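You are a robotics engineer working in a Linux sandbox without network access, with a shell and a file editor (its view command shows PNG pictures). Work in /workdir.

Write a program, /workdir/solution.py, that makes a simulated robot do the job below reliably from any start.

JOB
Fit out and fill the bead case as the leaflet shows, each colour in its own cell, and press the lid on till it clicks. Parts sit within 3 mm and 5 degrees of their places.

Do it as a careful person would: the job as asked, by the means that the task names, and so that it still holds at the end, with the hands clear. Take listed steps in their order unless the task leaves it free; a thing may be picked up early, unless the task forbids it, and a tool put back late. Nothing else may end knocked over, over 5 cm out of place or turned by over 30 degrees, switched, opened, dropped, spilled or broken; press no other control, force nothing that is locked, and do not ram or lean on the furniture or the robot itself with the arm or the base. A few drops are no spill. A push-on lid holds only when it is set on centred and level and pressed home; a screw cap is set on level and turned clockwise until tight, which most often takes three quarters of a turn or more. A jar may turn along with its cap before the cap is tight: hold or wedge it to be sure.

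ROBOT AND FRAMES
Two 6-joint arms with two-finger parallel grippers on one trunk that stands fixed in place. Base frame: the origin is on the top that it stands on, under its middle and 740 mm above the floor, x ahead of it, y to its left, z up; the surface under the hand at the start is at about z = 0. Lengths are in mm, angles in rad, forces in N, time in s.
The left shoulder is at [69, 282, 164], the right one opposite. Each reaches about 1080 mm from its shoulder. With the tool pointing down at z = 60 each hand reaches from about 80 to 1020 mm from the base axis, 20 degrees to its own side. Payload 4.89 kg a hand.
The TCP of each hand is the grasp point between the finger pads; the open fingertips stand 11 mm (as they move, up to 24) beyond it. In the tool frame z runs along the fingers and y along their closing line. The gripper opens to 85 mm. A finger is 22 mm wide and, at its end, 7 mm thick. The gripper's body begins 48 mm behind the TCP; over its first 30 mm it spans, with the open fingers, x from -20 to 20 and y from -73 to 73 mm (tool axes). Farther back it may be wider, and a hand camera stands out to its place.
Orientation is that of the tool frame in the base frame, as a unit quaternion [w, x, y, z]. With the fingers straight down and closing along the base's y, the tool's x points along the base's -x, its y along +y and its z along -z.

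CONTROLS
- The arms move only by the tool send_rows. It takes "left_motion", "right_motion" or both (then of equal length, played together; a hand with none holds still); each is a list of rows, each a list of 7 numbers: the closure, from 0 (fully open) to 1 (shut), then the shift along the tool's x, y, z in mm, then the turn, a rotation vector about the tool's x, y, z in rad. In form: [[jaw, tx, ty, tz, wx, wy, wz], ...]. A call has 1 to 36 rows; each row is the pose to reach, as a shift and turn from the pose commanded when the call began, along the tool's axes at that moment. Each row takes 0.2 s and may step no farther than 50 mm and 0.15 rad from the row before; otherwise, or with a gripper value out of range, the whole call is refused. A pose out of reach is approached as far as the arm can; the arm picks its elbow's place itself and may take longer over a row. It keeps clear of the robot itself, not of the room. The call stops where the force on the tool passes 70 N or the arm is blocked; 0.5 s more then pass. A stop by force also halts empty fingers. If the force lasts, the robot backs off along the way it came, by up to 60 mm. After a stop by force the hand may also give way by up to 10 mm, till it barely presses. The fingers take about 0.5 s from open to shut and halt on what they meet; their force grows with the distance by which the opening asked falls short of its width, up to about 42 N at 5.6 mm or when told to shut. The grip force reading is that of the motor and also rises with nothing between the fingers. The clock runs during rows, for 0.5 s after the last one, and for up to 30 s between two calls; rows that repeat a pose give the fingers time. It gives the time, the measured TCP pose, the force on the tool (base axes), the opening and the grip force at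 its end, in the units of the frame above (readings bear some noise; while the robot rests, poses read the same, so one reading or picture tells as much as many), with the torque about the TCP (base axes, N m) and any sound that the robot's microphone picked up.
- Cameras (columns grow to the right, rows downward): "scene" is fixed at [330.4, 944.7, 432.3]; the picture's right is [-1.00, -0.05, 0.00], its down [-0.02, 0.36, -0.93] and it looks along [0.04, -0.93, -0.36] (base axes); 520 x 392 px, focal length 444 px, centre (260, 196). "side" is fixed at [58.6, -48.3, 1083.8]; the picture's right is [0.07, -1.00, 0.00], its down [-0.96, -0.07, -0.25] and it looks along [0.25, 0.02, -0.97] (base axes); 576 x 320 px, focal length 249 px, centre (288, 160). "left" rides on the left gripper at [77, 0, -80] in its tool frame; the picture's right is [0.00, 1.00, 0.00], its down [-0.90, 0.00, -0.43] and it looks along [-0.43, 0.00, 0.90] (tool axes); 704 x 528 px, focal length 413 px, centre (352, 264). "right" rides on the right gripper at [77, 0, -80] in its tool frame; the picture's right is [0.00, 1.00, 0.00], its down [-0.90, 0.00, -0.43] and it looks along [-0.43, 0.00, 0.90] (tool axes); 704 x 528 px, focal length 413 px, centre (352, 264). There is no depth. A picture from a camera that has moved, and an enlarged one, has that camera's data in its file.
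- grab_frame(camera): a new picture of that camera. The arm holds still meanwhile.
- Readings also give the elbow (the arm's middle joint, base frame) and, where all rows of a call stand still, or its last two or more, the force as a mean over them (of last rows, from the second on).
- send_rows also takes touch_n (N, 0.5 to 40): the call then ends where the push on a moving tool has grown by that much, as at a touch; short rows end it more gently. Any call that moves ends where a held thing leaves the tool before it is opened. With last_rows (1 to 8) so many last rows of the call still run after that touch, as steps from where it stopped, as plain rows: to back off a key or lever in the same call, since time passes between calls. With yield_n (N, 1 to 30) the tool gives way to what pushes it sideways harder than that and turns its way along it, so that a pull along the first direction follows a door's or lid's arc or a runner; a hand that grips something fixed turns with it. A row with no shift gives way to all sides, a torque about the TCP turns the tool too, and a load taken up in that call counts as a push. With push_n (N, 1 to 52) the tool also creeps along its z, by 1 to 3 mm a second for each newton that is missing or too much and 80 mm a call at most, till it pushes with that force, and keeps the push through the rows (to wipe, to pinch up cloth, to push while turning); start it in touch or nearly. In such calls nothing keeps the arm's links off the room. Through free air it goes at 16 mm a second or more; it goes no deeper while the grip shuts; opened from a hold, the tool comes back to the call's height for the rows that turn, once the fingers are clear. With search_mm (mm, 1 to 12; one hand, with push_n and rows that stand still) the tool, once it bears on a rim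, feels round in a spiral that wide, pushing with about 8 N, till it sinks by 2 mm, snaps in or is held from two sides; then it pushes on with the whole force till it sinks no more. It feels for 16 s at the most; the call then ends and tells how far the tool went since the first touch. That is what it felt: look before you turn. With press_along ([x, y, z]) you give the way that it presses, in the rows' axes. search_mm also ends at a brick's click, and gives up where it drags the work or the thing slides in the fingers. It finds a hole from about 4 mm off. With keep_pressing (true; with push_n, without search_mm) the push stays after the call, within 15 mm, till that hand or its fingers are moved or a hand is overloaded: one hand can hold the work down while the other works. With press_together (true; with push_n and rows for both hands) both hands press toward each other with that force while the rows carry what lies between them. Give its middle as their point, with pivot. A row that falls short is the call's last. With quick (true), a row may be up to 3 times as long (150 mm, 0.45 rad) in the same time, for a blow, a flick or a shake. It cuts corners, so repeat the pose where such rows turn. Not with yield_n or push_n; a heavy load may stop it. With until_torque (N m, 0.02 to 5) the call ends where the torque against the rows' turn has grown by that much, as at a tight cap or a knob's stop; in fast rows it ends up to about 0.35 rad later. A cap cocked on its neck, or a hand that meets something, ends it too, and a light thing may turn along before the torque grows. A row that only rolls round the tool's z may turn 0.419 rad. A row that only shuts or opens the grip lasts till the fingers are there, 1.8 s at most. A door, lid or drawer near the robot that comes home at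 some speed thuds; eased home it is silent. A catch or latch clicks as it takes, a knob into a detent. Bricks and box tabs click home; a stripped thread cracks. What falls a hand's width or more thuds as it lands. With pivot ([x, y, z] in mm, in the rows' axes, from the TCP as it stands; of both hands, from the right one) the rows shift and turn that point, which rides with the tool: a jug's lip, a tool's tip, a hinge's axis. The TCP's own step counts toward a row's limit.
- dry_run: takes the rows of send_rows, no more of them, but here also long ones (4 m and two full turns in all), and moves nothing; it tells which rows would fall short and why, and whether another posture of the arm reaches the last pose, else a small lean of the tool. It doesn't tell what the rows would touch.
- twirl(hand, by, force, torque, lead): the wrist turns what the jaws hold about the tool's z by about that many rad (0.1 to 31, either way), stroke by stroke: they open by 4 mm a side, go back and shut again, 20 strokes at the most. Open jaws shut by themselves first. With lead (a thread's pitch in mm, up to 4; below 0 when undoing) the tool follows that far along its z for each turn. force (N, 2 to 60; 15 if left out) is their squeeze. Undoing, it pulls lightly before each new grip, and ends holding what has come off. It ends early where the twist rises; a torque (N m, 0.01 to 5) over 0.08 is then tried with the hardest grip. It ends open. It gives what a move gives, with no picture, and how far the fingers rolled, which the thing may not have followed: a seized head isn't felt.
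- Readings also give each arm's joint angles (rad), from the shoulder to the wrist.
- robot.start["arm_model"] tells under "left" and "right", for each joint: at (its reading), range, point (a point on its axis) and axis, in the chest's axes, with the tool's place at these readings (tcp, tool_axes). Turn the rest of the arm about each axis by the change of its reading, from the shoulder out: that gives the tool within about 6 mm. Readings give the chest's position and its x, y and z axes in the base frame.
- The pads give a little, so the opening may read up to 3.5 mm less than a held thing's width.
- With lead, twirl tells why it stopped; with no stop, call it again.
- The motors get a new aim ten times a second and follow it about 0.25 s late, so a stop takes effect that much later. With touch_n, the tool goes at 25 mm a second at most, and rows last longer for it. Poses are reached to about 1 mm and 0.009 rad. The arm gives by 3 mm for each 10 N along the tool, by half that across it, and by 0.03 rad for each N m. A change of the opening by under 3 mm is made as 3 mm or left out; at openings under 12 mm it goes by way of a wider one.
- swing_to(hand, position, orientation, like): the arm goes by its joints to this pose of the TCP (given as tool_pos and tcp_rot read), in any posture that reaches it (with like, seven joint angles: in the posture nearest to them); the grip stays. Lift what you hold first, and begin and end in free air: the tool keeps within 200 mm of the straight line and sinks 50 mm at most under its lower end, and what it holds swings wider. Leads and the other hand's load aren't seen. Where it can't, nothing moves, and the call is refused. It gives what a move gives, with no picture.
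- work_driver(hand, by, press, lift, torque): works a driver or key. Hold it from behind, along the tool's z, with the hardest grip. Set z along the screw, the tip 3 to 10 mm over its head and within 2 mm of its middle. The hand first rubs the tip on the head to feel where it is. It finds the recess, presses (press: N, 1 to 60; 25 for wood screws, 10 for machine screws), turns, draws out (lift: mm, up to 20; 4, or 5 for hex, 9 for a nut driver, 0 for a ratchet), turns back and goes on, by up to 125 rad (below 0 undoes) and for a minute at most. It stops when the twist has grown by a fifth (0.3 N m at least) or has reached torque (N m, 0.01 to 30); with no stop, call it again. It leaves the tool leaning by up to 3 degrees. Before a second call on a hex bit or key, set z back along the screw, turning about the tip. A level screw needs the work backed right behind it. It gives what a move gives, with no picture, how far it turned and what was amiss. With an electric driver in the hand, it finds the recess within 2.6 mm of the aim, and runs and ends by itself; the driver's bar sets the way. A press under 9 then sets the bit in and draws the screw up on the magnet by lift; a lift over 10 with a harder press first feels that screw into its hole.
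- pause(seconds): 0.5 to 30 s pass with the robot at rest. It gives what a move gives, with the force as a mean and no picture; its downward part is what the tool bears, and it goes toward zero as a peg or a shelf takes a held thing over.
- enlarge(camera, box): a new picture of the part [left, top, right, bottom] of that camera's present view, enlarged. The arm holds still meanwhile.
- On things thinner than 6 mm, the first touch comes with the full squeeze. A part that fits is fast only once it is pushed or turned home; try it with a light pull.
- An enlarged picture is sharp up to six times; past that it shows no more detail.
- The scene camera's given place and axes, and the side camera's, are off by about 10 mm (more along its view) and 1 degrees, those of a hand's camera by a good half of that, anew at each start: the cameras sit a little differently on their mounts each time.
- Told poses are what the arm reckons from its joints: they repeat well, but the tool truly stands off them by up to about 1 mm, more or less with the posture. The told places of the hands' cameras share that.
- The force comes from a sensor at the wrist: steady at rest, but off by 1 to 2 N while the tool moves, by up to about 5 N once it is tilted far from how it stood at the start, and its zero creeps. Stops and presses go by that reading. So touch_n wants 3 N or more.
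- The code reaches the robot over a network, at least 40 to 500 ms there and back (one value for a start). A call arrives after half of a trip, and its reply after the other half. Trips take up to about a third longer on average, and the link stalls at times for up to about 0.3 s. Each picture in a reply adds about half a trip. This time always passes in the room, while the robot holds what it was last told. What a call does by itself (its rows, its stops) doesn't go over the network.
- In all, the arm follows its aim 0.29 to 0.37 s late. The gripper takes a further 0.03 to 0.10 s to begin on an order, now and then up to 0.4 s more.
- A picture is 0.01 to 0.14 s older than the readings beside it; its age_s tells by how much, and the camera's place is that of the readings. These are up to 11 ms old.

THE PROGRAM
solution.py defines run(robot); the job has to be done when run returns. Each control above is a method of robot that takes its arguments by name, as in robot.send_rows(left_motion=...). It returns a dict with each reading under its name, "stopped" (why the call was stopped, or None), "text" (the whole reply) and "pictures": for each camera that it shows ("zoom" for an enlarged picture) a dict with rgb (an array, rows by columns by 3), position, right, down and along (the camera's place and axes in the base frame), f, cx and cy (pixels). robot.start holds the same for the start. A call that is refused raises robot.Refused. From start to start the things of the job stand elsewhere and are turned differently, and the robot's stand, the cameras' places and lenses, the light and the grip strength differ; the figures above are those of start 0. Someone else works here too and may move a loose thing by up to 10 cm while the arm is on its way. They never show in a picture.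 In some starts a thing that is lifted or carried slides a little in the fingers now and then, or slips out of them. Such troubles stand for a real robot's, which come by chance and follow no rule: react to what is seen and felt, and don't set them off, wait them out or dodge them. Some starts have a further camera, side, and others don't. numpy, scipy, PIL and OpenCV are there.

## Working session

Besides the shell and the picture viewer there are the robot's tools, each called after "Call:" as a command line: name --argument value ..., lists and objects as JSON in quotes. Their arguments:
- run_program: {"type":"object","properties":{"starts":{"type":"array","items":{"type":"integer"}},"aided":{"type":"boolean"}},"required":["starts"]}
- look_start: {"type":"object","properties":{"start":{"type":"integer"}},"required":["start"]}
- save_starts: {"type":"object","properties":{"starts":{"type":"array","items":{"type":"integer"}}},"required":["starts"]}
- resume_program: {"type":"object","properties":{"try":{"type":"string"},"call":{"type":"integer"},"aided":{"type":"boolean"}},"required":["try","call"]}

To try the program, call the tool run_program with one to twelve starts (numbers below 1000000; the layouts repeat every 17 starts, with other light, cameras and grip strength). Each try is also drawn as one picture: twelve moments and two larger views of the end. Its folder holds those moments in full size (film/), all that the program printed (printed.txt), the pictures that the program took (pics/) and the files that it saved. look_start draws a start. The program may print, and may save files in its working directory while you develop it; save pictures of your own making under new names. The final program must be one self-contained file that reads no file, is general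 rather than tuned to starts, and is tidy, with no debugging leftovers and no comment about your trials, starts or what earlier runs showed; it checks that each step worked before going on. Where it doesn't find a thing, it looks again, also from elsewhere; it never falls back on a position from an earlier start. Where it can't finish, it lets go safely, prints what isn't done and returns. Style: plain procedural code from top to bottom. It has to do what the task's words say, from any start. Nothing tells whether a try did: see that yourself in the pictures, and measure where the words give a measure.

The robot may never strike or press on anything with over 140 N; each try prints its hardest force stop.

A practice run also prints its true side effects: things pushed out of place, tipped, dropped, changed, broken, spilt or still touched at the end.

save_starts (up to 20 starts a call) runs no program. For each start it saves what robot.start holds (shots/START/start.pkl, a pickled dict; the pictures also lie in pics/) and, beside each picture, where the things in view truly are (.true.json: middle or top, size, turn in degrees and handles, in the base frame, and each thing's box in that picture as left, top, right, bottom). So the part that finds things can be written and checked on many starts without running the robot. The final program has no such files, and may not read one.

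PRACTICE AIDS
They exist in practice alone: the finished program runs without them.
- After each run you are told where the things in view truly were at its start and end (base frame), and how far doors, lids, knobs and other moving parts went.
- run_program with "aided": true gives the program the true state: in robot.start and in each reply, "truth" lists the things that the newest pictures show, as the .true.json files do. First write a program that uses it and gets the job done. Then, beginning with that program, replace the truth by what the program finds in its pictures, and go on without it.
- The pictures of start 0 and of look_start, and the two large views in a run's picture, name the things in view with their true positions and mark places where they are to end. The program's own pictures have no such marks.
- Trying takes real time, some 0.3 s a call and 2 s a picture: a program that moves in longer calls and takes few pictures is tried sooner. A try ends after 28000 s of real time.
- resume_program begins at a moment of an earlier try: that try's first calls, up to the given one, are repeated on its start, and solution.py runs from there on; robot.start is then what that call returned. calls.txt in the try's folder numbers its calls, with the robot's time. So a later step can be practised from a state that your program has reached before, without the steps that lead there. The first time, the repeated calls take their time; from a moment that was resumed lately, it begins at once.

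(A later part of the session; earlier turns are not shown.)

```bash
cd /workdir && wc -l src/*.py && cat src/10_head.py src/20_arm.py src/25_parts.py
```

```text
    76 src/10_head.py
   255 src/20_arm.py
    93 src/25_parts.py
   262 src/30_see.py
   265 src/40_find.py
   268 src/50_plan.py
   575 src/60_job.py
   231 src/aided_main.py
    46 src/dev_trace.py
    43 src/lab_drop.py
    29 src/test_drop.py
  2143 total
"""Fit out and fill the bead case as its leaflet shows, then press the lid on.

Lengths are in mm.  A hand's pose is [x, y, z, yaw, pitch, roll] with the angles in degrees;
at zero angles the fingers point down and close along y.  A thing's pose has the same form.
The case's own x runs along it to the right and its y from the label to the ribbed back wall.
"""
from itertools import islice

import cv2
import numpy as np
from scipy.optimize import least_squares
from scipy.spatial.transform import Rotation

HANDS = ("left", "right")
SIDE = {"left": 1, "right": -1}
OTHER = {"left": "right", "right": "left"}
DOWN = np.diag([-1.0, 1.0, -1.0])
UP = np.array([0.0, 0.0, 1.0, 0.0, 0.0, 0.0])

state = {}


# ---------------------------------------------------------------- geometry

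def pose(x, y, z, yaw=0.0, pitch=0.0, roll=0.0):
    return np.array([x, y, z, yaw, pitch, roll], float)


def axes(p):
    a, b, c = np.radians(p[3:6])
    ca, sa, cb, sb, cc, sc = np.cos(a), np.sin(a), np.cos(b), np.sin(b), np.cos(c), np.sin(c)
    return np.array([[ca * cb, ca * sb * sc - sa * cc, ca * sb * cc + sa * sc],
                     [sa * cb, sa * sb * sc + ca * cc, sa * sb * cc - ca * sc],
                     [-sb, cb * sc, cb * cc]])


def pose_of(position, matrix):
    pitch = np.arctan2(-matrix[2, 0], np.hypot(matrix[0, 0], matrix[1, 0]))
    angles = [np.arctan2(matrix[1, 0], matrix[0, 0]), pitch, np.arctan2(matrix[2, 1], matrix[2, 2])]
    if np.cos(pitch) < 1e-6:
        angles = [np.arctan2(-matrix[0, 1], matrix[1, 1]), pitch, 0.0]
    return np.r_[position, np.degrees(angles)]


def to_world(p, points):
    return np.asarray(points, float) @ axes(p).T + p[:3]


def to_local(p, points):
    return (np.asarray(points, float) - p[:3]) @ axes(p)


def compose(a, b):
    return pose_of(to_world(a, b[:3]), axes(a) @ axes(b))


def inverse(p):
    return pose_of(-p[:3] @ axes(p), axes(p).T)


def wrap(angle, period=360.0):
    return (angle + period / 2) % period - period / 2


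def apart(a, b):
    return float(np.hypot(a[0] - b[0], a[1] - b[1]))


def backed_off(p, distance):
    return np.r_[to_world(p, [0, 0, distance]), p[3:]]


def tip_reach(opening):
    """How far the fingertips stand beyond the TCP at this opening."""
    return np.interp(opening, [0, 17, 34, 47, 59, 72, 85], [23.8, 24.0, 23.1, 21.5, 19.0, 15.5, 11.0])


# ---------------------------------------------------------------- reach

# Spheres that enclose a hand, in the axes of its pose: x, y, z, radius.
HAND_SPHERES = np.array([[0, 44, 0, 17], [0, -44, 0, 17], [0, 54, 45, 25], [0, -54, 45, 25], [0, 0, 90, 53],
                         [0, 0, 130, 53], [0, 0, 180, 42], [0, 0, 242, 53], [-82, 0, 102, 22]], float)
LEAFLET_TOP, LEAFLET_HALF = 250.0, 212.0
MAST = [([33, 0, 0], [-2, 0, 78], 33), ([4, 0, 100], [-104, 0, 500], 15)]


def arm_posture(hand, p):
    """Inverse kinematics of the elbow-up arm: its joint angles and joint places, or None."""
    side, turn = SIDE[hand], axes(p)
    base = np.array([60.0, 420.0 * side, 164.0])
    wrist = p[:3] + 242 * turn[:, 2]
    span = apart(wrist, base)
    if span < 140:
        return None
    heading = np.arctan2(wrist[1] - base[1], wrist[0] - base[0]) + side * np.arcsin(134 / span)
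    ahead = np.array([np.cos(heading), np.sin(heading), 0])
    across = np.array([-ahead[1], ahead[0], 0])
    link = np.cross(across, turn[:, 2])
    bend = np.linalg.norm(link)
    if bend < 0.3:
        return None
    link /= bend
    middle = wrist - 100 * link
    inner = middle + 127 * side * across
    out, rise = (inner - base) @ ahead, inner[2] - base[2]
    cos_elbow = (out ** 2 + rise ** 2 - 425 ** 2 - 392 ** 2) / (2 * 425 * 392)
    if abs(cos_elbow) > 0.98:
        return None
    elbow = np.arccos(cos_elbow)
    shoulder = np.arctan2(out, rise) - np.arctan2(392 * np.sin(elbow), 425 + 392 * cos_elbow)
    nod = shoulder + elbow + np.arctan2(link[2], link @ ahead)
    spin = np.arctan2(np.cross(link, turn[:, 0]) @ turn[:, 2], link @ turn[:, 0])
    if elbow > 2.84 or shoulder < -1.6 or not -1.1 < nod < 4.7 or abs(spin) > 3.0:
        return None
    inward = -side * across
    upper = 425 * (np.sin(shoulder) * ahead + [0, 0, np.cos(shoulder)])
    links = [(base * [1, 1, 0], base + [0, 0, 8], 95), (base, base + 139 * inward, 85),
             (base + 138 * inward, base + 138 * inward + upper, 55)]
    return {"yaw": np.degrees(heading + spin), "wrist": [middle, inner], "links": links}


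def distance_to_segment(points, a, b):
    a, b = np.asarray(a, float), np.asarray(b, float)
    share = np.clip((points - a) @ (b - a) / max((b - a) @ (b - a), 1e-9), 0, 1)
    return np.linalg.norm(points - a - share[:, None] * (b - a), axis=1)


def spheres_of(hand, p):
    """The middles and the radii of spheres that enclose the hand and what it holds."""
    spheres = np.vstack([HAND_SPHERES, state["load"][hand]])
    return to_world(p, spheres[:, :3]), spheres[:, 3]


def clearance(hand, p):
    """The least gap between the hand and the robot's own body, with the other arm parked."""
    arm = arm_posture(hand, p)
    if arm is None:
        return -100.0
    points, radii = spheres_of(hand, p)
    points, radii = np.vstack([points, arm["wrist"]]), np.r_[radii, 53, 53]
    links = arm["links"] + PARKED_LINKS[OTHER[hand]] + MAST + state["shun"][hand]
    return float(min((distance_to_segment(points, a, b) - radius - radii).min() for a, b, radius in links))


def leaflet_gaps(points):
    """How far each point lies from the leaflet, which leans back at the table's far side, its neighbours and the wall."""
    (foot, middle), (x, y, z) = state["leaflet"], np.moveaxis(points, -1, 0)
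    beside = np.minimum(np.abs(y - middle) - LEAFLET_HALF - 8, 480 - np.abs(y))
    return np.minimum(np.maximum.reduce([(foot - x) * 0.8 + z * 0.6, z - LEAFLET_TOP, beside]), foot + 190 - x)


def room(hand, p):
    """The least gap between the hand and the leaflets."""
    points, radii = spheres_of(hand, p)
    return float((leaflet_gaps(points) - radii).min())


def lowest(hand, p):
    """The height of the lowest point of the hand and of what it holds."""
    points, radii = spheres_of(hand, p)
    return float(min((points[:, 2] - radii).min(), to_world(p, [0, 0, -19])[2] - 10))


def parked(hand):
    return pose(400, 480 * SIDE[hand], 340)


PARKED_LINKS = {hand: arm_posture(hand, parked(hand))["links"] for hand in HANDS}


def unwound(hand, p):
    """The same pose with the yaw counted the way the wrist has to turn to it."""
    arm = arm_posture(hand, p)
    p = np.array(p, float)
    if arm is not None:
        p[3] = arm["yaw"] + wrap(p[3] - arm["yaw"])
    return p


def steps(start, poses, stride=40.0):
    """Poses along the way, close enough together to be rows."""
    out = []
    for goal in poses:
        change = goal - start
        count = int(max(np.linalg.norm(change[:3]) / stride, np.abs(change[3:]).sum() / 7.5)) + 1
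        out += [start + change * (i + 1) / count for i in range(count)]
        start = goal
    return out


def routes(hand, start, goal):
    """Ways to the goal that go no lower than their lower end, the plainest of the clear ones first."""
    level = max(start[2], goal[2])
    ways = [[goal]]
    for x, y, z in ((330, 150, level), (330, 150, level + 70), (400, 250, level + 40), (280, 30, level + 40),
                    (380, 100, max(level, 260))):
        at = [x, y * SIDE[hand], z]
        leave, arrive = np.r_[at, start[3:]], np.r_[at, goal[3:]]
        ways += [[(leave + arrive) / 2, goal], [leave, arrive, goal],
                 [leave, leave * [1, 1, 1, 1, 0, 0], arrive * [1, 1, 1, 1, 0, 0], arrive, goal]]
    needs = [(measure, min(enough, measure(hand, start) - 4, measure(hand, goal) - 4))
             for measure, enough in ((clearance, 15), (room, 20), (lowest, 58))]
    rest = []
    for way in ways:
        path = steps(start, way)
        lack = max(need - min(measure(hand, p) for p in path) for measure, need in needs)
        if lack <= 0:
            yield way
        else:
            rest.append((lack, way))
    for lack, way in sorted(rest, key=lambda entry: entry[0])[:3]:
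        if lack < 20:
            yield way


# ---------------------------------------------------------------- motion

def measured(hand):
    reply = state["reply"]
    w, x, y, z = reply[hand + "_tcp_rot"]
    return pose_of(reply[hand + "_tool_pos"], Rotation.from_quat([x, y, z, w]).as_matrix() @ DOWN)


def opening(hand):
    return state["reply"][hand + "_opening"]


def rows_for(hand, poses):
    """Rows that take the hand from the pose now commanded through these poses."""
    origin = state["commanded"][hand]
    tool = axes(origin) @ DOWN
    closure = float(np.clip(1 - state["jaw"][hand] / 85, 0, 1))
    rows, last = [], np.zeros(3)
    for p in poses:
        turn = Rotation.from_matrix(tool.T @ axes(p) @ DOWN).as_rotvec()
        long_way = turn * (1 - 2 * np.pi / max(np.linalg.norm(turn), 1e-9))
        last = long_way if np.linalg.norm(long_way - last) < np.linalg.norm(turn - last) and turn.any() else turn
        rows.append([closure, *((p[:3] - origin[:3]) @ tool), *last])
    return rows


def batches(start, poses):
    """Split a row of poses into calls that are short enough and turn by less than half a turn."""
    batch = []
    for p in poses:
        if len(batch) == 36 or (batch and np.abs(p[3:] - start[3:]).sum() > 160):
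            yield batch
            start, batch = batch[-1], []
        batch.append(p)
    yield batch


def resync(hand):
    """Take the pose where the hand stands as the commanded one."""
    now = measured(hand)
    now[3] = state["at"][hand][3] + wrap(now[3] - state["at"][hand][3])
    state["commanded"][hand] = state["at"][hand] = now


def move(hand, poses, stride=30.0, rest=0, **options):
    """Go straight through the poses.  Returns why the hand stopped early, or None."""
    path = steps(state["at"][hand], poses, stride)
    for batch in batches(state["at"][hand], path + path[-1:] * rest):
        reply = state["reply"] = state["robot"].send_rows(**{hand + "_motion": rows_for(hand, batch)}, **options)
        trace("move", hand, batch[-1], reply)
        line = steps(state["at"][hand], batch, 0.3) if "on the row's line" in reply["text"] else batch[-1:]
        misses = [np.linalg.norm(p[:3] - measured(hand)[:3]) for p in line]
        state["at"][hand] = state["commanded"][hand] = line[int(np.argmin(misses))]
        short = "out of reach" in reply["text"] or min(misses) > 15
        if short or "is now the measured" in reply["text"]:
            resync(hand)
            state["commanded"][OTHER[hand]] = measured(OTHER[hand])
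        if short or reply["stopped"]:
            return reply["stopped"] or "out of reach"
    return None


def settle(hand, goal):
    """Go to a pose in free air and take out what the arm falls short of it."""
    stop = move(hand, [goal], rest=1)
    for _ in range(2):
        error = compose(inverse(goal), measured(hand))
        if stop or (np.abs(error[:3]).max() < 0.55 and np.abs(error[3:]).max() < 0.35):
            break
        state["commanded"][hand] = measured(hand)
        stop = move(hand, [goal], rest=1)
    return stop


def in_reach(hand, poses):
    """Ask the robot whether it could go through these poses."""
    path = steps(state["at"][hand], poses, 60.0)
    picks = np.unique(np.linspace(0, len(path) - 1, min(len(path), 36)).round().astype(int))
    try:
        reply = state["robot"].dry_run(**{hand + "_motion": rows_for(hand, [path[i] for i in picks])})
    except state["robot"].Refused as refusal:
        note("DRY refused", refusal)
        return False
    if "short" in reply["text"]:
        note("DRY", state["at"][hand], poses[-1], reply["text"][reply["text"].find("("):][:160])
    return "short" not in reply["text"]


def travel(hand, goal):
    """Go through free air to a pose above the things on the table.  Returns why not, or None."""
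    goal = unwound(hand, goal)
    for way in islice(routes(hand, state["at"][hand], goal), 5):
        if in_reach(hand, way):
            return move(hand, way, rest=1)
    return "no way"


def grip(hand, width):
    state["jaw"][hand] = width
    return move(hand, [state["at"][hand]], rest=2)


def park(hand):
    """Take a hand out of the other one's way.  Returns whether it is."""
    def there():
        return np.linalg.norm(measured(hand)[:3] - parked(hand)[:3]) < 20

    for _ in range(3):
        if there():
            break
        rise = 200 - state["at"][hand][2]
        if rise > 0 and clearance(hand, state["at"][hand] + UP * rise) > 10:
            move(hand, [state["at"][hand] + UP * rise])
        if travel(hand, parked(hand)) == "no way":
            move(hand, [(state["at"][hand] * 3 + parked(hand)) / 4], stride=10)
    return there()


# ---------------------------------------------------------------- the parts

def block(x, y, low, high, corner=0.0, centre=(0, 0)):
    """The corners of an upright block with these half sizes, rounded as seen from above."""
    turns = np.radians([0, 30, 60, 90] if corner else [0])
    ring = [(sx * (x - corner + corner * np.cos(t)), sy * (y - corner + corner * np.sin(t)))
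            for sx in (-1, 1) for sy in (-1, 1) for t in turns]
    return np.array([[u + centre[0], v + centre[1], z] for u, v in ring for z in (low, high)], float)


def drum(radius, low, high):
    turns = np.linspace(0, 2 * np.pi, 48, endpoint=False)
    return np.array([[radius * np.cos(t), radius * np.sin(t), z] for t in turns for z in (low, high)])


# Half sizes.  A part's pose is that of its middle, with its x along it and its z up when it stands.
HALF = {"case": (93, 71, 26), "long divider": (89.5, 1.5, 15), "short divider": (54, 1.5, 15),
        "pot": (17, 17, 21), "clip box": (83, 10, 20), "lid": (96.5, 74.5, 19), "rack": (48, 74, 6)}


def kind_of(name):
    return next(kind for kind in HALF if kind in name)


def upper_face(p, solid):
    """The corners of the block's face that looks up in this pose."""
    up = axes(p)[2]
    axis = np.argmax(np.abs(up))
    heights = solid[:, axis] * np.sign(up[axis])
    return solid[heights > heights.max() - 0.01]


def shape_of(name, p, eye):
    """The coloured solids by which a part in this pose is recognised from a place given in its own axes."""
    kind = kind_of(name)
    x, y, z = HALF[kind]
    if kind == "case":
        body = np.vstack([block(x, y, -z, z - 1.2, 3), block(x - 0.9, y - 0.9, z - 0.2, z - 0.1, 2)])
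        mouth = block(x - 3, y - 3, z - 0.8, z + 20)
        return [(name, body, z - 0.6)] + ([("not rim", mouth, z - 0.8)] if name == "case" else [])
    if kind == "rack":
        return [("rack", block(x, y, -z, z))]
    if kind == "pot":
        return [(name.split()[0], np.vstack([drum(16.55, 9.6, 20.6), drum(16.1, 9.1, 21)]))]
    if kind == "lid":
        bar = np.vstack([block(41, 6.9, 12, 17), block(43, 5, 12, 17), block(41, 5, 10, 19)])
        return [("handle", bar)] + [("handle", block(5, 6, -8, 10, centre=(side * 37.5, 0)), -8) for side in (-1, 1)]
    if kind == "clip box":
        caps = [upper_face(p, block(6.5, y, -z, z, centre=(side * 76.5, 0))) for side in (-1, 1)]
        return [("white", block(x, y - 0.5, 0.5 - z, z - 0.5))] + [("bright", cap) for cap in caps]
    plate = np.vstack([block(x - 3, y, -z, z), block(x, y, 3 - z, z - 3)])
    long, standing = kind == "long divider", abs(axes(p)[2, 2]) > 0.9
    if standing and abs(eye[1]) < 6:
        return [("white", plate)] if long else [("grey", plate[plate[:, 2] > 0]), ("dark", plate, 3 - z)]
    if standing:
        top = upper_face(p, block(x - 0.5, y, -z, z))
        return [("white", top)] if long else [("grey", top), ("dark", plate)]
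    return [("white" if long else "grey", plate)]


def blocks_of(name):
    """The blocks that a part is made of: for each its middle and its half sizes."""
    kind = kind_of(name)
    if kind == "lid":
        return [((0, 0, -13.5), (96.5, 74.5, 5.5)), ((0, 0, 5), (43, 7, 14))]
    if kind != "case":
        return [((0, 0, 0), HALF[kind])]
    walls = [((91.5 * side, 0, 0), (1.5, 71, 26)) for side in (-1, 1)]
    walls += [((0, 69.5 * side, 0), (93, 1.5, 26)) for side in (-1, 1)]
    ribs = [((87 * side, y, -5.5), (3, 4.5, 16.5)) for side in (-1, 1) for y in (17, -34)]
    ribs += [((x, 65, -5.5), (4.5, 3, 16.5)) for x in (-45, 0, 45)]
    return [((0, 0, -24), (93, 71, 2))] + walls + ribs


# The leaflet's steps, each with its parts and their places in the case's axes.
COLUMNS = (-67.7, -22.5, 22.5, 67.7)
STEPS = [
    {"long divider 1": pose(0, 16.9, -7), "long divider 2": pose(0, -34.1, -7)},
    {f"short divider {i + 1}": pose(x, 13.1, -7, 90) for i, x in enumerate((-45, 0, 45))},
    {colour + " pot": pose(x, 42.8, -1) for colour, x in zip(("red", "orange", "yellow", "green"), COLUMNS)},
    {colour + " pot": pose(x, -8.5, -1) for colour, x in zip(("teal", "blue", "purple", "pink"), COLUMNS)},
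    {"clip box": pose(0, -54.6, -2)},
    {"lid": pose(0, 0, 37)}]
PLACES = {name: place for step in STEPS for name, place in step.items()}


def where(name):
    """A part's pose as last seen; what is in its place goes with the case."""
    if name in state["seated"]:
        return compose(state["things"]["case"], state["seated"][name])
    return state["things"].get(name)
```

```bash
cd /workdir && cat src/50_plan.py
```

```text
# ---------------------------------------------------------------- choosing grasps

def gaps(points, name, p):
    """How far each point lies outside a part in this pose."""
    local, least = to_local(p, points), np.inf
    corner = 16.5 if kind_of(name) == "pot" else 0.0
    for middle, half in blocks_of(name):
        x, y, z = np.moveaxis(np.abs(local - middle) - half + [corner, corner, 0], -1, 0)
        across = np.hypot(np.maximum(x, 0), np.maximum(y, 0)) + np.minimum(np.maximum(x, y), 0) - corner
        least = np.minimum(least, np.hypot(np.maximum(across, 0), np.maximum(z, 0)) + np.minimum(np.maximum(across, z), 0))
    return least


def free_space(points, but):
    """How far each point lies from the leaflet and from all known parts but one."""
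    least = leaflet_gaps(points)
    middle = points.reshape(-1, 3).mean(axis=0)
    radius = np.linalg.norm(points - middle, axis=-1).max()
    for name in state["things"]:
        p = where(name)
        if name != but and apart(p, middle) < radius + np.hypot(*HALF[kind_of(name)][:2]) + 60:
            least = np.minimum(least, gaps(points, name, p))
    return least


def finger_points(width, wide):
    """Points on the outside of both fingers as they go from the wide opening to the part's width."""
    points = []
    for gap in np.unique(np.r_[np.arange(width, wide, 6), wide]):
        for rise in (0, 3, 6, 10, 14, 18, 23, 28, 33, 38):
            outside = [(x, 7) for x in np.linspace(-11, 11, 7)]
            if rise >= 6:
                outside += [(x, np.interp(rise, [6, 14], [10, 13.5])) for x in (-7.5, 0, 7.5)]
            points += [(x, side * (gap / 2 + y), rise - tip_reach(gap))
                       for x, y in outside + [(-11, 3), (11, 3), (-11, 0), (11, 0)] for side in (-1, 1)]
    return np.array(points)


def grasps_of(name):
    """The ways to hold a part, in its own axes.

    Each has the hand's pose, the part's width between the fingers, how wide they come in, a cost, and its use:
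    whether the part can be put in like this, has to be set down and taken anew, or handed over.
    """
    kind, grasps = kind_of(name), []
    x, y, z = HALF[kind]

    def add(use, cost, point, depth, width, wides, face=(0, 0, 0), yaws=(0, 180), pitches=(0,)):
        for yaw in yaws:
            for pitch in pitches:
                at = compose(pose(*point, *face), pose(0, 0, 0, yaw, pitch))
                for wide in wides:
                    grasps.append({"pose": backed_off(at, tip_reach(width) - depth), "width": width, "wide": wide,
                                   "use": use, "cost": cost + 0.6 * abs(pitch) + 1.5 * (wides[0] - wide)})

    if kind == "pot":
        around = range(-180, 180, 15)
        add("put in", 0, (0, 0, z), 8.5, 33, (52, 44, 38), yaws=around)
        add("set down", 35, (0, 0, 16), 13, 33, (52, 42), yaws=around, pitches=(-50, -35, -20, 20, 35, 50))
        add("set down", 55, (0, 0, 15), 8, 33, (52, 42), yaws=around, pitches=(-50, -35, 35, 50))
        add("set down", 90, (0, 0, -12), 12, 32, (52, 42), (0, 0, 180), around, (-45, 45))
        add("set down", 200, (0, 0, -12), 6, 32, (52, 42), (0, 0, 180), around, (-25, 0, 25))
        for pitch in (-70, -90, -110):
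            add("set down", 130, (0, 0, 10), 7, 33, (52, 42), (0, pitch, 0))
        add("set down", 160, (0, 0, 0), 7, 42, (58, 50), (0, -90, 0), (-90, 90))
    elif kind == "lid":
        add("put in", 0, (0, 0, z), 16, 14, (40,), pitches=(0, -15, 15))
    elif kind == "clip box":
        add("put in", 0, (0, 0, z), 10, 20, (42, 32, 26))
        for along in (-62, -35, 0, 35, 62):
            for depth, cost in ((14, 40), (8, 55)):
                add("set down", cost + abs(along) / 2, (along, 0, z), depth, 20, (42, 30), pitches=(0, -20, 20, -35, 35))
        for along in (-48, 48):
            for roll in (-90, 90):
                add("hand over", 90, (along, 0, 0), 6, 40, (60, 50), (0, 0, roll), pitches=(0, -15, 15))
        add("set down", 150, (0, 0, -z), 14, 20, (42, 30), (0, 0, 180))
    else:
        long = kind == "long divider"
        for along, cost in ((-9, 0), (9, 6), (-40, 12), (40, 25), (-68, 45), (68, 60)) if long else ():
            for yaw, way in ((0, 1), (180, -1)):
                add("put in", cost, (along * way, 0, z), 15, 3, (24, 14), yaws=(yaw,))
        for along, yaw, cost in () if long else ((-21.5, 0, 4), (-21.5, 180, 0), (23, 0, 2), (23, 180, 6)):
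            add("put in", cost, (along, 0, z), 15, 3, (24, 14), yaws=(yaw,), pitches=(0, -15, 15) if along < 0 else (0,))
        for along in (-78, -60, -40, 40, 60, 78) if long else (-46, -37, -28, 28, 37, 46):
            add("set down", 120, (along, 0, z), 9, 3, (20, 12), pitches=(0, -20, 20))
            add("set down", 120, (along, 0, -z), 9, 3, (20, 12), (0, 0, 180), pitches=(0, -20, 20))
            for roll in (-90, 90):
                for depth, cost in ((6, 70), (0.8, 80)):
                    add("hand over", cost + abs(along) / 2, (along, 0, 0), depth, 30, (44, 36), (0, 0, roll))
    return grasps


def tilt(p):
    return np.degrees(np.arccos(np.clip(axes(p)[2, 2], -1, 1)))


def effort(hand, p, back=60):
    """How awkward a pose is for an arm; infinite where it is out of the question."""
    gap = min(clearance(hand, p), clearance(hand, backed_off(p, back)))
    if gap < 4 or room(hand, p) < 3 or tilt(p) > 57:
        return np.inf
    twist = abs(unwound(hand, p)[3] + 25 * SIDE[hand])
    return 1.5 * max(0, 25 - gap) + 0.7 * max(0, 30 - room(hand, p)) + 0.06 * (twist + max(0, -p[1] * SIDE[hand]))


def goals_for(name, grasp):
    """The poses in the case's axes in which the part, held like this, may be let go."""
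    place, kind = PLACES[name], kind_of(name)
    turns = [0] if kind == "short divider" else [0, 180]
    if kind == "pot":
        turns = [turn - grasp["pose"][3] for turn in turns]
        if place[1] > 0:
            # There is no room for a finger at the back wall unless the pot leans away from it.
            place = compose(place + pose(0, -16, -21, roll=10), pose(0, 16, 21))
    return [compose(place, pose(0, 0, 0, turn)) for turn in turns]


def best_goal(hand, name, grasp):
    """The effort of the easiest of these goals, and that goal."""
    goals = goals_for(name, grasp)
    efforts = [effort(hand, compose(compose(where("case"), goal), grasp["pose"]) + UP * 15) for goal in goals]
    return min(efforts), goals[int(np.argmin(efforts))]


def hand_room(name, at, width, wide):
    """The least gap that a hand in this pose leaves to the table and to all things but one, as its fingers move."""
    points = to_world(at, finger_points(width, wide))
    spheres = to_world(at, HAND_SPHERES[2:, :3])
    body = np.minimum(free_space(spheres, name), spheres[:, 2]) - HAND_SPHERES[2:, 3]
    return min(free_space(points, name).min(), points[:, 2].min(), body.min())


def choose_grasps(name):
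    """The hands and grasps with which the part can be taken where it lies, the best first."""
    p, options = where(name), []
    for grasp in grasps_of(name):
        at = compose(p, grasp["pose"])
        if tilt(at) > 57:
            continue
        for hand in HANDS:
            cost = grasp["cost"] + effort(hand, at) + 0.4 * tilt(at) + (0 if hand == state["busy"] else 3)
            cost += 12 * state["failed"].count((name, hand, grasp["use"]))
            if grasp["use"] == "put in" and cost < np.inf:
                cost += best_goal(hand, name, grasp)[0]
            if cost < np.inf:
                options.append((cost, hand, grasp))
    ranked = []
    for cost, hand, grasp in sorted(options, key=lambda option: option[0]):
        if len(ranked) >= 8 and cost > sorted(entry[0] for entry in ranked)[7]:
            break
        gap = hand_room(name, compose(p, grasp["pose"]), grasp["width"], grasp["wide"])
        if gap > (0.3 if grasp["width"] == 30 else 1.0):
            ranked.append((cost + 5 * max(0, 6 - gap), hand, grasp))
    return [entry[1:] for entry in sorted(ranked, key=lambda entry: entry[0])[:8]]


def frame_of(name):
    """Points along a part's edges."""
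    x, y, z = HALF[kind_of(name)]
    return drum(x, -z, z)[::5] if kind_of(name) == "pot" else np.vstack([block(x * k / 6, y, -z, z) for k in range(7)])


def drags(name):
    """Ways to draw a lying part to free table under the shut fingertips, the best first: hand, first and last pose."""
    p, options = where(name), []
    frame = to_world(p, frame_of(name))
    least = min(free_space(frame, name).min(), 1) - 1.5
    for heading in np.radians(range(0, 360, 15)):
        for run in range(10, 161, 10):
            shift = run * np.array([np.cos(heading), np.sin(heading), 0])
            if free_space(frame + shift, name).min() < least or (frame + shift)[:, 0].min() < 90:
                break
            space = min(free_space((frame + shift) * [1, 1, 0] + [0, 0, 2], name).min(), 28)
            for along in (0, -0.3, 0.3, -0.6, 0.6) if space > 12 else ():
                point = to_world(p, [along * HALF[kind_of(name)][0], 0, 0])
                options.append((0.15 * run + 15 * abs(along) - space, point + [0, 0, tip_reach(0) + 1], shift))
    found = []
    for _, point, shift in sorted(options, key=lambda option: option[0])[:40]:
        starts = [(hand, pose(*point, p[3] + turn)) for hand in HANDS for turn in (0, 180, 90, -90)]
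        for hand, start in sorted(starts, key=lambda entry: effort(*entry)):
            end = start + pose(*shift)
            if max(effort(hand, start), effort(hand, end)) < np.inf and all(
                    hand_room(name, at, 0, 0) > 0.5 for at in steps(start, [start, end], 15)):
                found.append((hand, start, end))
                break
        if len(found) == 3:
            break
    return found


def free_spots(name, near):
    """Places on the table where the part has room, the nearest roomy ones first."""
    spots = np.stack(np.meshgrid(np.arange(160, 480, 20), np.arange(-320, 321, 20), 12), axis=-1).reshape(-1, 3)
    space = free_space(spots.astype(float), name)
    costs = 0.25 * np.hypot(*(spots[:, :2] - near[:2]).T) - np.minimum(space, 100) + 0.3 * np.maximum(240 - spots[:, 0], 0)
    return [spots[i] for i in np.argsort(costs) if space[i] > 35]


def retaking(name, p):
    """How awkward it would be to take the part again from this pose."""
    if kind_of(name) != "pot" or tilt(p) < 45:
        return min(min(effort(hand, pose(p[0], p[1], 56, p[3])) for hand in HANDS), 60)
    heading = np.degrees(np.arctan2(axes(p)[1, 2], axes(p)[0, 2]))
    leaning = [pose(*to_world(p, [0, 0, 24])[:2], 26, heading + turn, pitch) for turn, pitch in ((0, 45), (180, -45))]
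    return min(min(effort(hand, at) for hand in HANDS for at in leaning), 200)


def resting_options(hand, name, grasp):
    """Poses on free table in which the held part can be let go: standing if it can be, else leaning or as it hangs."""
    now, frame = state["at"][hand], frame_of(name)
    if kind_of(name) == "pot":
        rests = [compose(pose(0, 0, 0, 0, pitch), pose(0, 0, 0, -grasp["pose"][3])) for pitch in (0, 90, -90)]
    else:
        rests = [pose(0, 0, 0, roll=roll) for roll in (0, 145, -145)]
    for rest in rests + [inverse(grasp["pose"]) * [0, 0, 0, 1, 1, 1]]:
        fingers = to_world(compose(rest, grasp["pose"]), finger_points(grasp["width"], grasp["width"] + 10))
        height = max(-to_world(rest, frame)[:, 2].min(), 0.5 - fingers[:, 2].min())
        options = []
        for spot in free_spots(name, now)[:30]:
            for yaw in range(-180, 180, 30):
                p = compose(pose(spot[0], spot[1], height, yaw), rest)
                at = compose(p, grasp["pose"])
                cost = effort(hand, at)
                space = free_space(to_world(p, frame), name).min() if cost < np.inf else 0
                if space > 12:
                    cost += retaking(name, p) + 0.1 * abs(unwound(hand, at)[3] - now[3])
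                    options.append((cost + 0.15 * apart(at, now) - 0.8 * min(space, 60) + 0.4 * max(0, 260 - spot[0]), p))
        options = [p for _, p in sorted(options, key=lambda option: option[0])[:30]]
        yield from [p for p in options if hand_room(name, compose(p, grasp["pose"]), grasp["width"], grasp["width"] + 10) > 0.3][:5]


def meetings(giver, name, grasp):
    """Ways to pass the held part to the other hand, the best first: the part's pose and the other hand's grasp."""
    taker, now, options = OTHER[giver], state["at"][giver], []
    holds_for = [other for other in grasps_of(name) if other["use"] == "put in" and not other["pose"][4]
                 and other["wide"] in (24, 42) and abs(other["pose"][0] - grasp["pose"][0]) > 44]
    holds_for = [(best_goal(taker, name, other)[0] + other["cost"], other) for other in holds_for]
    # The part's top leans toward the taker, and the face that the giver is on toward the giver.
    face = np.sign(grasp["pose"][1])
    for x in range(200, 401, 50):
        for y in range(-200, 201, 50):
            space = min(free_space(np.array([[x, y, 12.0]]), name)[0], 70)
            for turn in (0, -25, 25):
                p = pose(x, y, 92, turn + (0 if face == SIDE[giver] else 180), 0, 45 * face)
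                at = compose(p, grasp["pose"])
                cost = effort(giver, at) + 0.05 * apart(at, now) - 0.4 * space
                for more, other in holds_for if cost < np.inf else ():
                    options.append((cost + more + effort(taker, compose(p, other["pose"]), 120), p, other))
    return [option[1:] for option in sorted(options, key=lambda option: option[0])[:6] if option[0] < np.inf]


def aim(target, yaw, pitch, distance):
    """The pose from which the hand's camera sees the target, a little above the middle of its picture."""
    turn = axes(pose(0, 0, 0, yaw, pitch))
    sight = turn @ CAMERA_AXES @ [0, -0.15, 1]
    return pose(*(np.asarray(target[:3]) - sight * distance - turn @ CAMERA_PLACE), yaw, pitch)


def viewpoints(hand, p, distance):
    """For each of four sides of a part, the poses from which the camera sees it obliquely from there."""
    sides = []
    for side in (90, -90, 0, 180):
        poses = [aim(p, p[3] + side + turn, pitch, distance + more)
                 for more in (0, 70) for off in (0, -30, 30) for turn, pitch in ((off, -15), (off, 5), (off + 180, 55))]
        sides.append([q for q in poses if effort(hand, q, 0) < 40 and lowest(hand, q) > 68 and q[0] > 90 and abs(q[1]) < 470])
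    return sides
```

```bash
cd /workdir && sed -n 1,420p src/60_job.py
```

```text
# ---------------------------------------------------------------- looking

TABLE_MIDDLE, TABLE_SPAN = (280, 0), 520
SURVEY = [(440, 330, 340, 20), (440, 80, 340, 20), (300, 40, 340, 30), (330, 230, 330, 40), (340, 230, 190, 60)]
AROUND_CASE = [(0, 25, 300), (0, -15, 260), (-80, 0, 240), (-150, 5, 260), (-80, 35, 250), (70, 0, 240)]


def look(hand):
    reply = state["robot"].grab_frame(camera=hand)
    keep(hand, reply)
    return view_from(hand, reply["pictures"][hand], opening(hand))


def work_with(hand):
    if not park(OTHER[hand]):
        raise RuntimeError(f"the {OTHER[hand]} arm can't get out of the way")
    state["busy"] = hand


def hand_for(p):
    return state["busy"] if abs(p[1]) < 120 else "left" if p[1] > 0 else "right"


def look_from(hand, poses):
    return [look(hand) for p in poses if travel(hand, p) is None]


def survey(hand):
    """Views of one hand's half of the table."""
    work_with(hand)
    state["jaw"][hand] = 85
    return look_from(hand, [pose(x, y * SIDE[hand], z, 0, pitch) for x, y, z, pitch in SURVEY])


def look_at(hand, p, distance, count):
    """Views of a place from this many sides."""
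    views = []
    for poses in viewpoints(hand, p, distance):
        for q in poses[:3] if len(views) < count else ():
            stop = travel(hand, q)
            if stop is None:
                views.append(look(hand))
            if stop != "no way":
                break
    return views


def learn_the_table():
    """Calibrate both hands' cameras on the case and find the parts.  Returns whether the case was found."""
    views = []
    for hand in reversed(HANDS):
        wide = survey(hand)
        balance(wide)
        for guess in standing_seeds(views + wide, "case", TABLE_MIDDLE, TABLE_SPAN, 3):
            state["mount"][hand] = np.zeros(6)
            close = look_from(hand, [aim(guess + UP * 14, yaw * SIDE[hand], pitch, far) for yaw, pitch, far in AROUND_CASE])
            if len(close) >= 3:
                case, support = calibrate(close + wide, calibrate(close, guess)[0])
                note("calibrated", hand, state["mount"][hand], support, case)
                if support > 0.55:
                    break
        else:
            return False
        views += wide + close
    state["leaflet"] = leaflet_foot(views)
    note("leaflet", state["leaflet"])
    things = state["things"]
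    things["case"] = right_way_round(views, "case", case)
    for name in ["rack", *PLACES]:
        p = locate(views, name, TABLE_MIDDLE, TABLE_SPAN)
        note("found", name, p)
        if p is not None:
            things[name] = p
    order_dividers()
    return True


def order_dividers():
    """Number the dividers from the long ones' end of the rack on, so that each is taken with one side free."""
    things = state["things"]
    long, short = ([name for name in step if name in things] for step in STEPS[:2])
    if long and short:
        way = np.mean([things[name] for name in short], axis=0) - np.mean([things[name] for name in long], axis=0)
        for names in (long, short):
            things.update(zip(names, sorted((things[name] for name in names), key=lambda p: p[:2] @ way[:2])))


def find_case(views):
    """Find the case anew in these views.  Returns whether it is found."""
    before = where("case")
    p = locate(views, "case", before, 170) if views else None
    note("CASE", before, p)
    if p is not None:
        state["things"]["case"] = pose(*p[:3], before[3] + wrap(p[3] - before[3], 180))
    return p is not None


def update_case(views, name="case"):
    """Fit the case anew.  Returns how far it has moved, or None if it isn't there."""
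    before = where("case")
    p, support = fit(views, name, before, (4, 4, 0, 2, 0, 0), (14, 5, 3))
    note("case", p - before, support)
    if support < 0.55:
        return None
    state["things"]["case"] = p
    return apart(p, before) + 1.5 * abs(wrap(p[3] - before[3]))


def update_part(views, name):
    """Fit a resting part anew.  Returns how far it has moved, or None if it isn't there."""
    before = where(name)
    if kind_of(name) == "pot" and tilt(before) > 170:
        return 0.0
    p, support = fit(views, name, before, (4, 4, 0, 0 if kind_of(name) == "pot" else 2, 0, 0), (14, 5, 3))
    shift = to_local(before, p[:3])
    note("part", name, shift, wrap(p[3] - before[3]), support, off_truth(name, p))
    if support < 0.4:
        return None
    if "divider" in name and len(views) == 1 and abs(shift[1]) < 2.5:
        # Seen edge on, a divider's ends are less sure than its sides.
        limit = np.array([1 if "long" in name else 0.2, 3, 3])
        p[:3] = to_world(before, np.clip(shift, -limit, limit))
    state["things"][name] = p
    return apart(p, before)


def refresh(views, place):
    """Fit the things about a place anew, since what fell there may have shifted them."""
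    for name in state["things"]:
        if name not in state["seated"] and apart(where(name), place) < 170:
            if name != "case":
                update_part(views, name)
            elif "lid" in state["things"] and update_case(views) is None:
                find_case(views)


def sits_right(views, name):
    """Whether the part is seen in its place, a pot anywhere in its cell; if so it counts as seated there."""
    kind, place = kind_of(name), PLACES[name]
    doubt = (6, 6, 2, 0, 0, 0) if kind == "pot" else (2, 3, 2, 2, 2, 0) if len(views) > 1 else (3, 3, 0, 2, 0, 0)
    p, support = fit(views, name, compose(where("case"), place), doubt, (22, 8, 3) if kind == "pot" else (12, 5, 3))
    error = compose(inverse(compose(where("case"), place)), p)
    note("SITS", name, error, support, off_place(name))
    if support < 0.35 or np.abs(error[:2]).max() > {"pot": 10, "lid": 6}.get(kind, 3.5) or np.abs(error[2:]).max() > 3.5:
        return False
    if kind == "long divider" and tilt(right_way_round(views, name, p)) > 90:
        return False
    state["seated"][name] = compose(place, error * [1, 1, 0, 0, 0, 0])
    return True


def search(name):
    """Find a part anew, first about where it was last known and then on the whole table.  Returns whether it is found."""
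    state["seated"].pop(name, None)
    last = state["things"].pop(name, None)
    note("SEARCH", name, last)
    for place in (last, None, None):
        if place is None:
            views = survey(OTHER[state["busy"]])
            place = locate_fallen(views + survey(OTHER[state["busy"]]), name, TABLE_MIDDLE, TABLE_SPAN)
        for distance, span in ((290, 230), (220, 70)) if place is not None else ():
            hand = hand_for(place)
            work_with(hand)
            state["jaw"][hand] = 85
            views = look_at(hand, pose(place[0], place[1], 20, place[3]), distance, 4)
            refresh(views, place)
            place = locate_fallen(views, name, place, span) if views else None
            if place is None:
                break
        if place is not None:
            note("FOUND", name, place, off_truth(name, place))
            state["things"][name] = place
            if name != "lid" and np.linalg.norm(place[:3] - to_world(where("case"), PLACES[name][:3])) < 12:
                sits_right(views, name)
            return True
    return False


def examine(name):
    """Look at a short divider from both sides to see which of its ends is notched."""
    hand = hand_for(where(name))
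    work_with(hand)
    views = look_at(hand, where(name), 190, 2)
    if not views or update_part(views, name) is None:
        return search(name)
    state["things"][name] = right_way_round(views, name, where(name))
    return True


# ---------------------------------------------------------------- taking and carrying

def holds(hand, grasp):
    return abs(opening(hand) - grasp["width"]) < (1.7 if grasp["width"] < 5 else 3.5)


def set_load(hand, name, grasp):
    corners = to_local(grasp["pose"], frame_of(name))
    state["load"][hand], state["held"][hand] = np.c_[corners, np.zeros(len(corners))], (name, grasp)
    state["things"].pop(name, None)


def unload(hand):
    """Count the hand as empty; the part is taken to be where the hand had it."""
    name, grasp = state["held"][hand]
    state["things"][name] = compose(state["at"][hand], inverse(grasp["pose"]))
    state["load"][hand], state["held"][hand] = np.zeros((0, 4)), None


def way_out(hand, p):
    """Poses that lead up from this one until the hand and its load are above everything on the table."""
    tops = [to_world(where(name), frame_of(name))[:, 2].max() for name in state["things"] if apart(where(name), p) < 400]
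    height = max(tops + [52]) + 9
    for back in (0, 30, 60, 90):
        aside = backed_off(p + UP * 12, back)
        above = aside + UP * max(0, height - lowest(hand, aside))
        if clearance(hand, above) > min(12, clearance(hand, p) - 3):
            break
    return [aside, above]


def withdraw(hand):
    """Take the empty hand out the way it came, and up."""
    back = backed_off(state["at"][hand], 30)
    move(hand, [back, *way_out(hand, back)], rest=1)


def recover(hand, name):
    """After a part has slipped from the fingers, let it come to rest and find it."""
    note("LOST", name, state["at"][hand])
    unload(hand)
    move(hand, way_out(hand, state["at"][hand]), rest=8)
    return search(name)


def drag(name):
    """Draw a part that leaves the fingers no room to where it does, and find it there.  Returns whether it is found."""
    for hand, start, end in drags(name) if kind_of(name) not in ("pot", "lid") and tilt(where(name)) > 12 else ():
        work_with(hand)
        state["jaw"][hand] = 0
        start, end = unwound(hand, start), unwound(hand, end)
        note("DRAG", name, hand, start, end)
        if travel(hand, way_out(hand, start)[1]) is None and in_reach(hand, [start, end]):
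            settle(hand, start + UP * 24)
            move(hand, [start - UP * 4], stride=3, touch_n=4)
            move(hand, [state["at"][hand] + end - start], stride=4, push_n=3)
            resync(hand)
            withdraw(hand)
            state["things"][name] = where(name) + (end - start) * [1, 1, 0, 0, 0, 0]
            return search(name)
    return False


def hover(name):
    """Bring a hand over the part, ready to take it.  Returns the hand and the grasp, or None."""
    for hand, grasp in choose_grasps(name):
        work_with(hand)
        at = unwound(hand, compose(where(name), grasp["pose"]))
        start = backed_off(at, 75)
        above = start if lowest(hand, start) > 60 else way_out(hand, start)[1]
        state["jaw"][hand] = grasp["wide"]
        if travel(hand, above) is None and in_reach(hand, [start, at, at + UP * 12]):
            note("grasp", name, hand, grasp["use"], grasp["wide"], at)
            return hand, grasp
    return None


def close_on(hand, name, grasp):
    """Go in, checking on the way that the part is still there, and shut the fingers.  Returns whether they hold it."""
    def target():
        return unwound(hand, compose(where(name), grasp["pose"]))

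    for back in (75, 28):
        settle(hand, backed_off(target(), back))
        moved = update_part([look(hand)], name)
        if moved is None or moved > 5:
            return False
    at, flat = target(), grasp["width"] == 30
    settle(hand, backed_off(at, 24))
    if flat:
        # A divider that lies flat is taken with the fingertips just clear of what it lies on.
        if move(hand, [backed_off(at, -4)], stride=3, touch_n=4):
            move(hand, [backed_off(state["at"][hand], 2.2)])
    else:
        move(hand, [at], stride=8, touch_n=8)
    if to_local(at, measured(hand)[:3])[2] < 4:
        grip(hand, 0)
        if holds(hand, grasp):
            return True
        grip(hand, grasp["wide"])
    state["failed"].append((name, hand, grasp["use"]))
    return False


def take(name):
    """Pick a part up.  Returns the hand and the grasp, or None."""
    for _ in range(5):
        choice = hover(name)
        if choice is None:
            return None
        hand, grasp = choice
        if close_on(hand, name, grasp):
            set_load(hand, name, grasp)
            move(hand, [state["at"][hand] + UP * 12], stride=8) or move(hand, way_out(hand, state["at"][hand] - UP * 12), rest=1)
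            if holds(hand, grasp):
                return hand, grasp
            found = recover(hand, name)
        else:
            withdraw(hand)
            found = search(name)
        if not found or name in state["seated"]:
            return None
    return None


def set_down(hand, name, grasp):
    """Put the held part on free table.  Returns whether it stands there."""
    for p in resting_options(hand, name, grasp) if holds(hand, grasp) else ():
        at = unwound(hand, compose(p, grasp["pose"]))
        note("REST", name, p, at)
        if travel(hand, way_out(hand, at)[1]) is None or not holds(hand, grasp):
            break
    else:
        at = state["at"][hand] - UP * lowest(hand, state["at"][hand])
    if holds(hand, grasp):
        move(hand, [at + UP * 14, at - UP * 3], stride=5, touch_n=4)
    kept = holds(hand, grasp)
    unload(hand)
    grip(hand, grasp["width"] + 10)
    withdraw(hand)
    standing = kept and "divider" not in name and tilt(where(name)) < 3 and where(name)[2] < HALF[kind_of(name)][2] + 3
    if standing:
        state["things"][name] = where(name) * [1, 1, 0, 1, 0, 0] + UP * HALF[kind_of(name)][2]
    return standing


def hand_over(giver, name, grasp):
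    """Pass a part that is held by its edges to the other hand.  Returns that hand and its grasp, or None."""
    taker = OTHER[giver]
    for p, other in meetings(giver, name, grasp):
        at, to = unwound(giver, compose(p, grasp["pose"])), unwound(taker, compose(p, other["pose"]))
        note("MEET", p, at, to)
        if travel(giver, at) is None and holds(giver, grasp):
            settle(giver, at)
            points, radii = spheres_of(giver, at)
            state["shun"][taker] = [(point, point, radius) for point, radius in zip(points, radii)]
            state["jaw"][taker] = other["wide"]
            stop = travel(taker, backed_off(to, 120))
            state["shun"][taker] = []
            if not stop and holds(giver, grasp):
                settle(taker, backed_off(to, 35))
                stop = move(taker, [to], stride=6, touch_n=6) or grip(taker, 0)
                if not stop and holds(taker, other):
                    unload(giver)
                    grip(giver, grasp["width"] + 16)
                    set_load(taker, name, other)
                    move(giver, [backed_off(at, 25)], stride=6)
                    move(giver, [backed_off(at, 140)])
                    work_with(taker)
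                    return taker, {**other, "doubt": 3}
                grip(taker, other["wide"])
                move(taker, [backed_off(to, 120)])
            work_with(giver)
        if not holds(giver, grasp):
            recover(giver, name)
            return None
    set_down(giver, name, grasp) or search(name)
    return None


# ---------------------------------------------------------------- putting in

def in_hand(view, hand, name, grasp):
    """The grasp as the hand's own camera sees it; the part is then marked as being in the way of that view."""
    kind = kind_of(name)
    guess = compose(measured(hand), inverse(grasp["pose"]))
    doubt = (3, 3, 3, 0, 0, 0) if kind == "pot" else (2, 1, 3, 1, 2, 0)
    p, support = fit([view], name, guess, doubt, (14, 5, 3))
    level = state["at"][hand] * [0, 0, 0, 1, 0, 0]
    error = np.r_[to_local(level, p[:3] - guess[:3])[:2], 0, wrap(p[3] - guess[3]), 0, 0] * (support > 0.5)
    note("in hand", to_local(level, p[:3] - guess[:3]), wrap(p[3:] - guess[3:]), support, off_truth(name, guess))
    limit = (5, 2, 0, 0, 0, 0) if kind == "pot" else (grasp.get("doubt", 0.4), 1.5, 0, 1, 0, 0)
    error = np.clip(error, np.negative(limit), limit)
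    p = guess + np.r_[to_world(level, error[:3]), error[3:]]
    if kind != "lid":
        x, y, z = HALF[kind]
        view["in the way"] = [to_world(p, drum(x, -z, z) if kind == "pot" else block(x, y, -z, z))]
        view.pop("hidden")
    return compose(inverse(p), measured(hand))


def line_up(hand, name, grasp, goal, height):
    """Bring the held part over its goal by sight.  Returns the hand's pose at the goal, or None."""
    def target(held):
        return unwound(hand, compose(compose(where("case"), goal), held))

    for _ in range(4):
        above = target(grasp["pose"]) + UP * height
        if travel(hand, compose(above, pose(-20, 0, 0)) * [1, 1, 0, 1, 1, 1] + UP * (above[2] + 4)) or not holds(hand, grasp):
            return None
        view = look(hand)
        held = in_hand(view, hand, name, grasp)
        before = where("case")
        moved = update_case([view], "veiled case" if name == "lid" else "case")
        if name == "lid" and moved is not None and moved < 2.5:
            state["things"]["case"] = before
        if moved is None:
            work_with(OTHER[hand])
            found = find_case(look_at(OTHER[hand], before, 330, 3))
            work_with(hand)
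            if not found:
                return None
        elif moved < 5:
            at = target(held)
            return at if settle(hand, at + UP * height) is None else None
    return None


def lower(hand, name, at):
```

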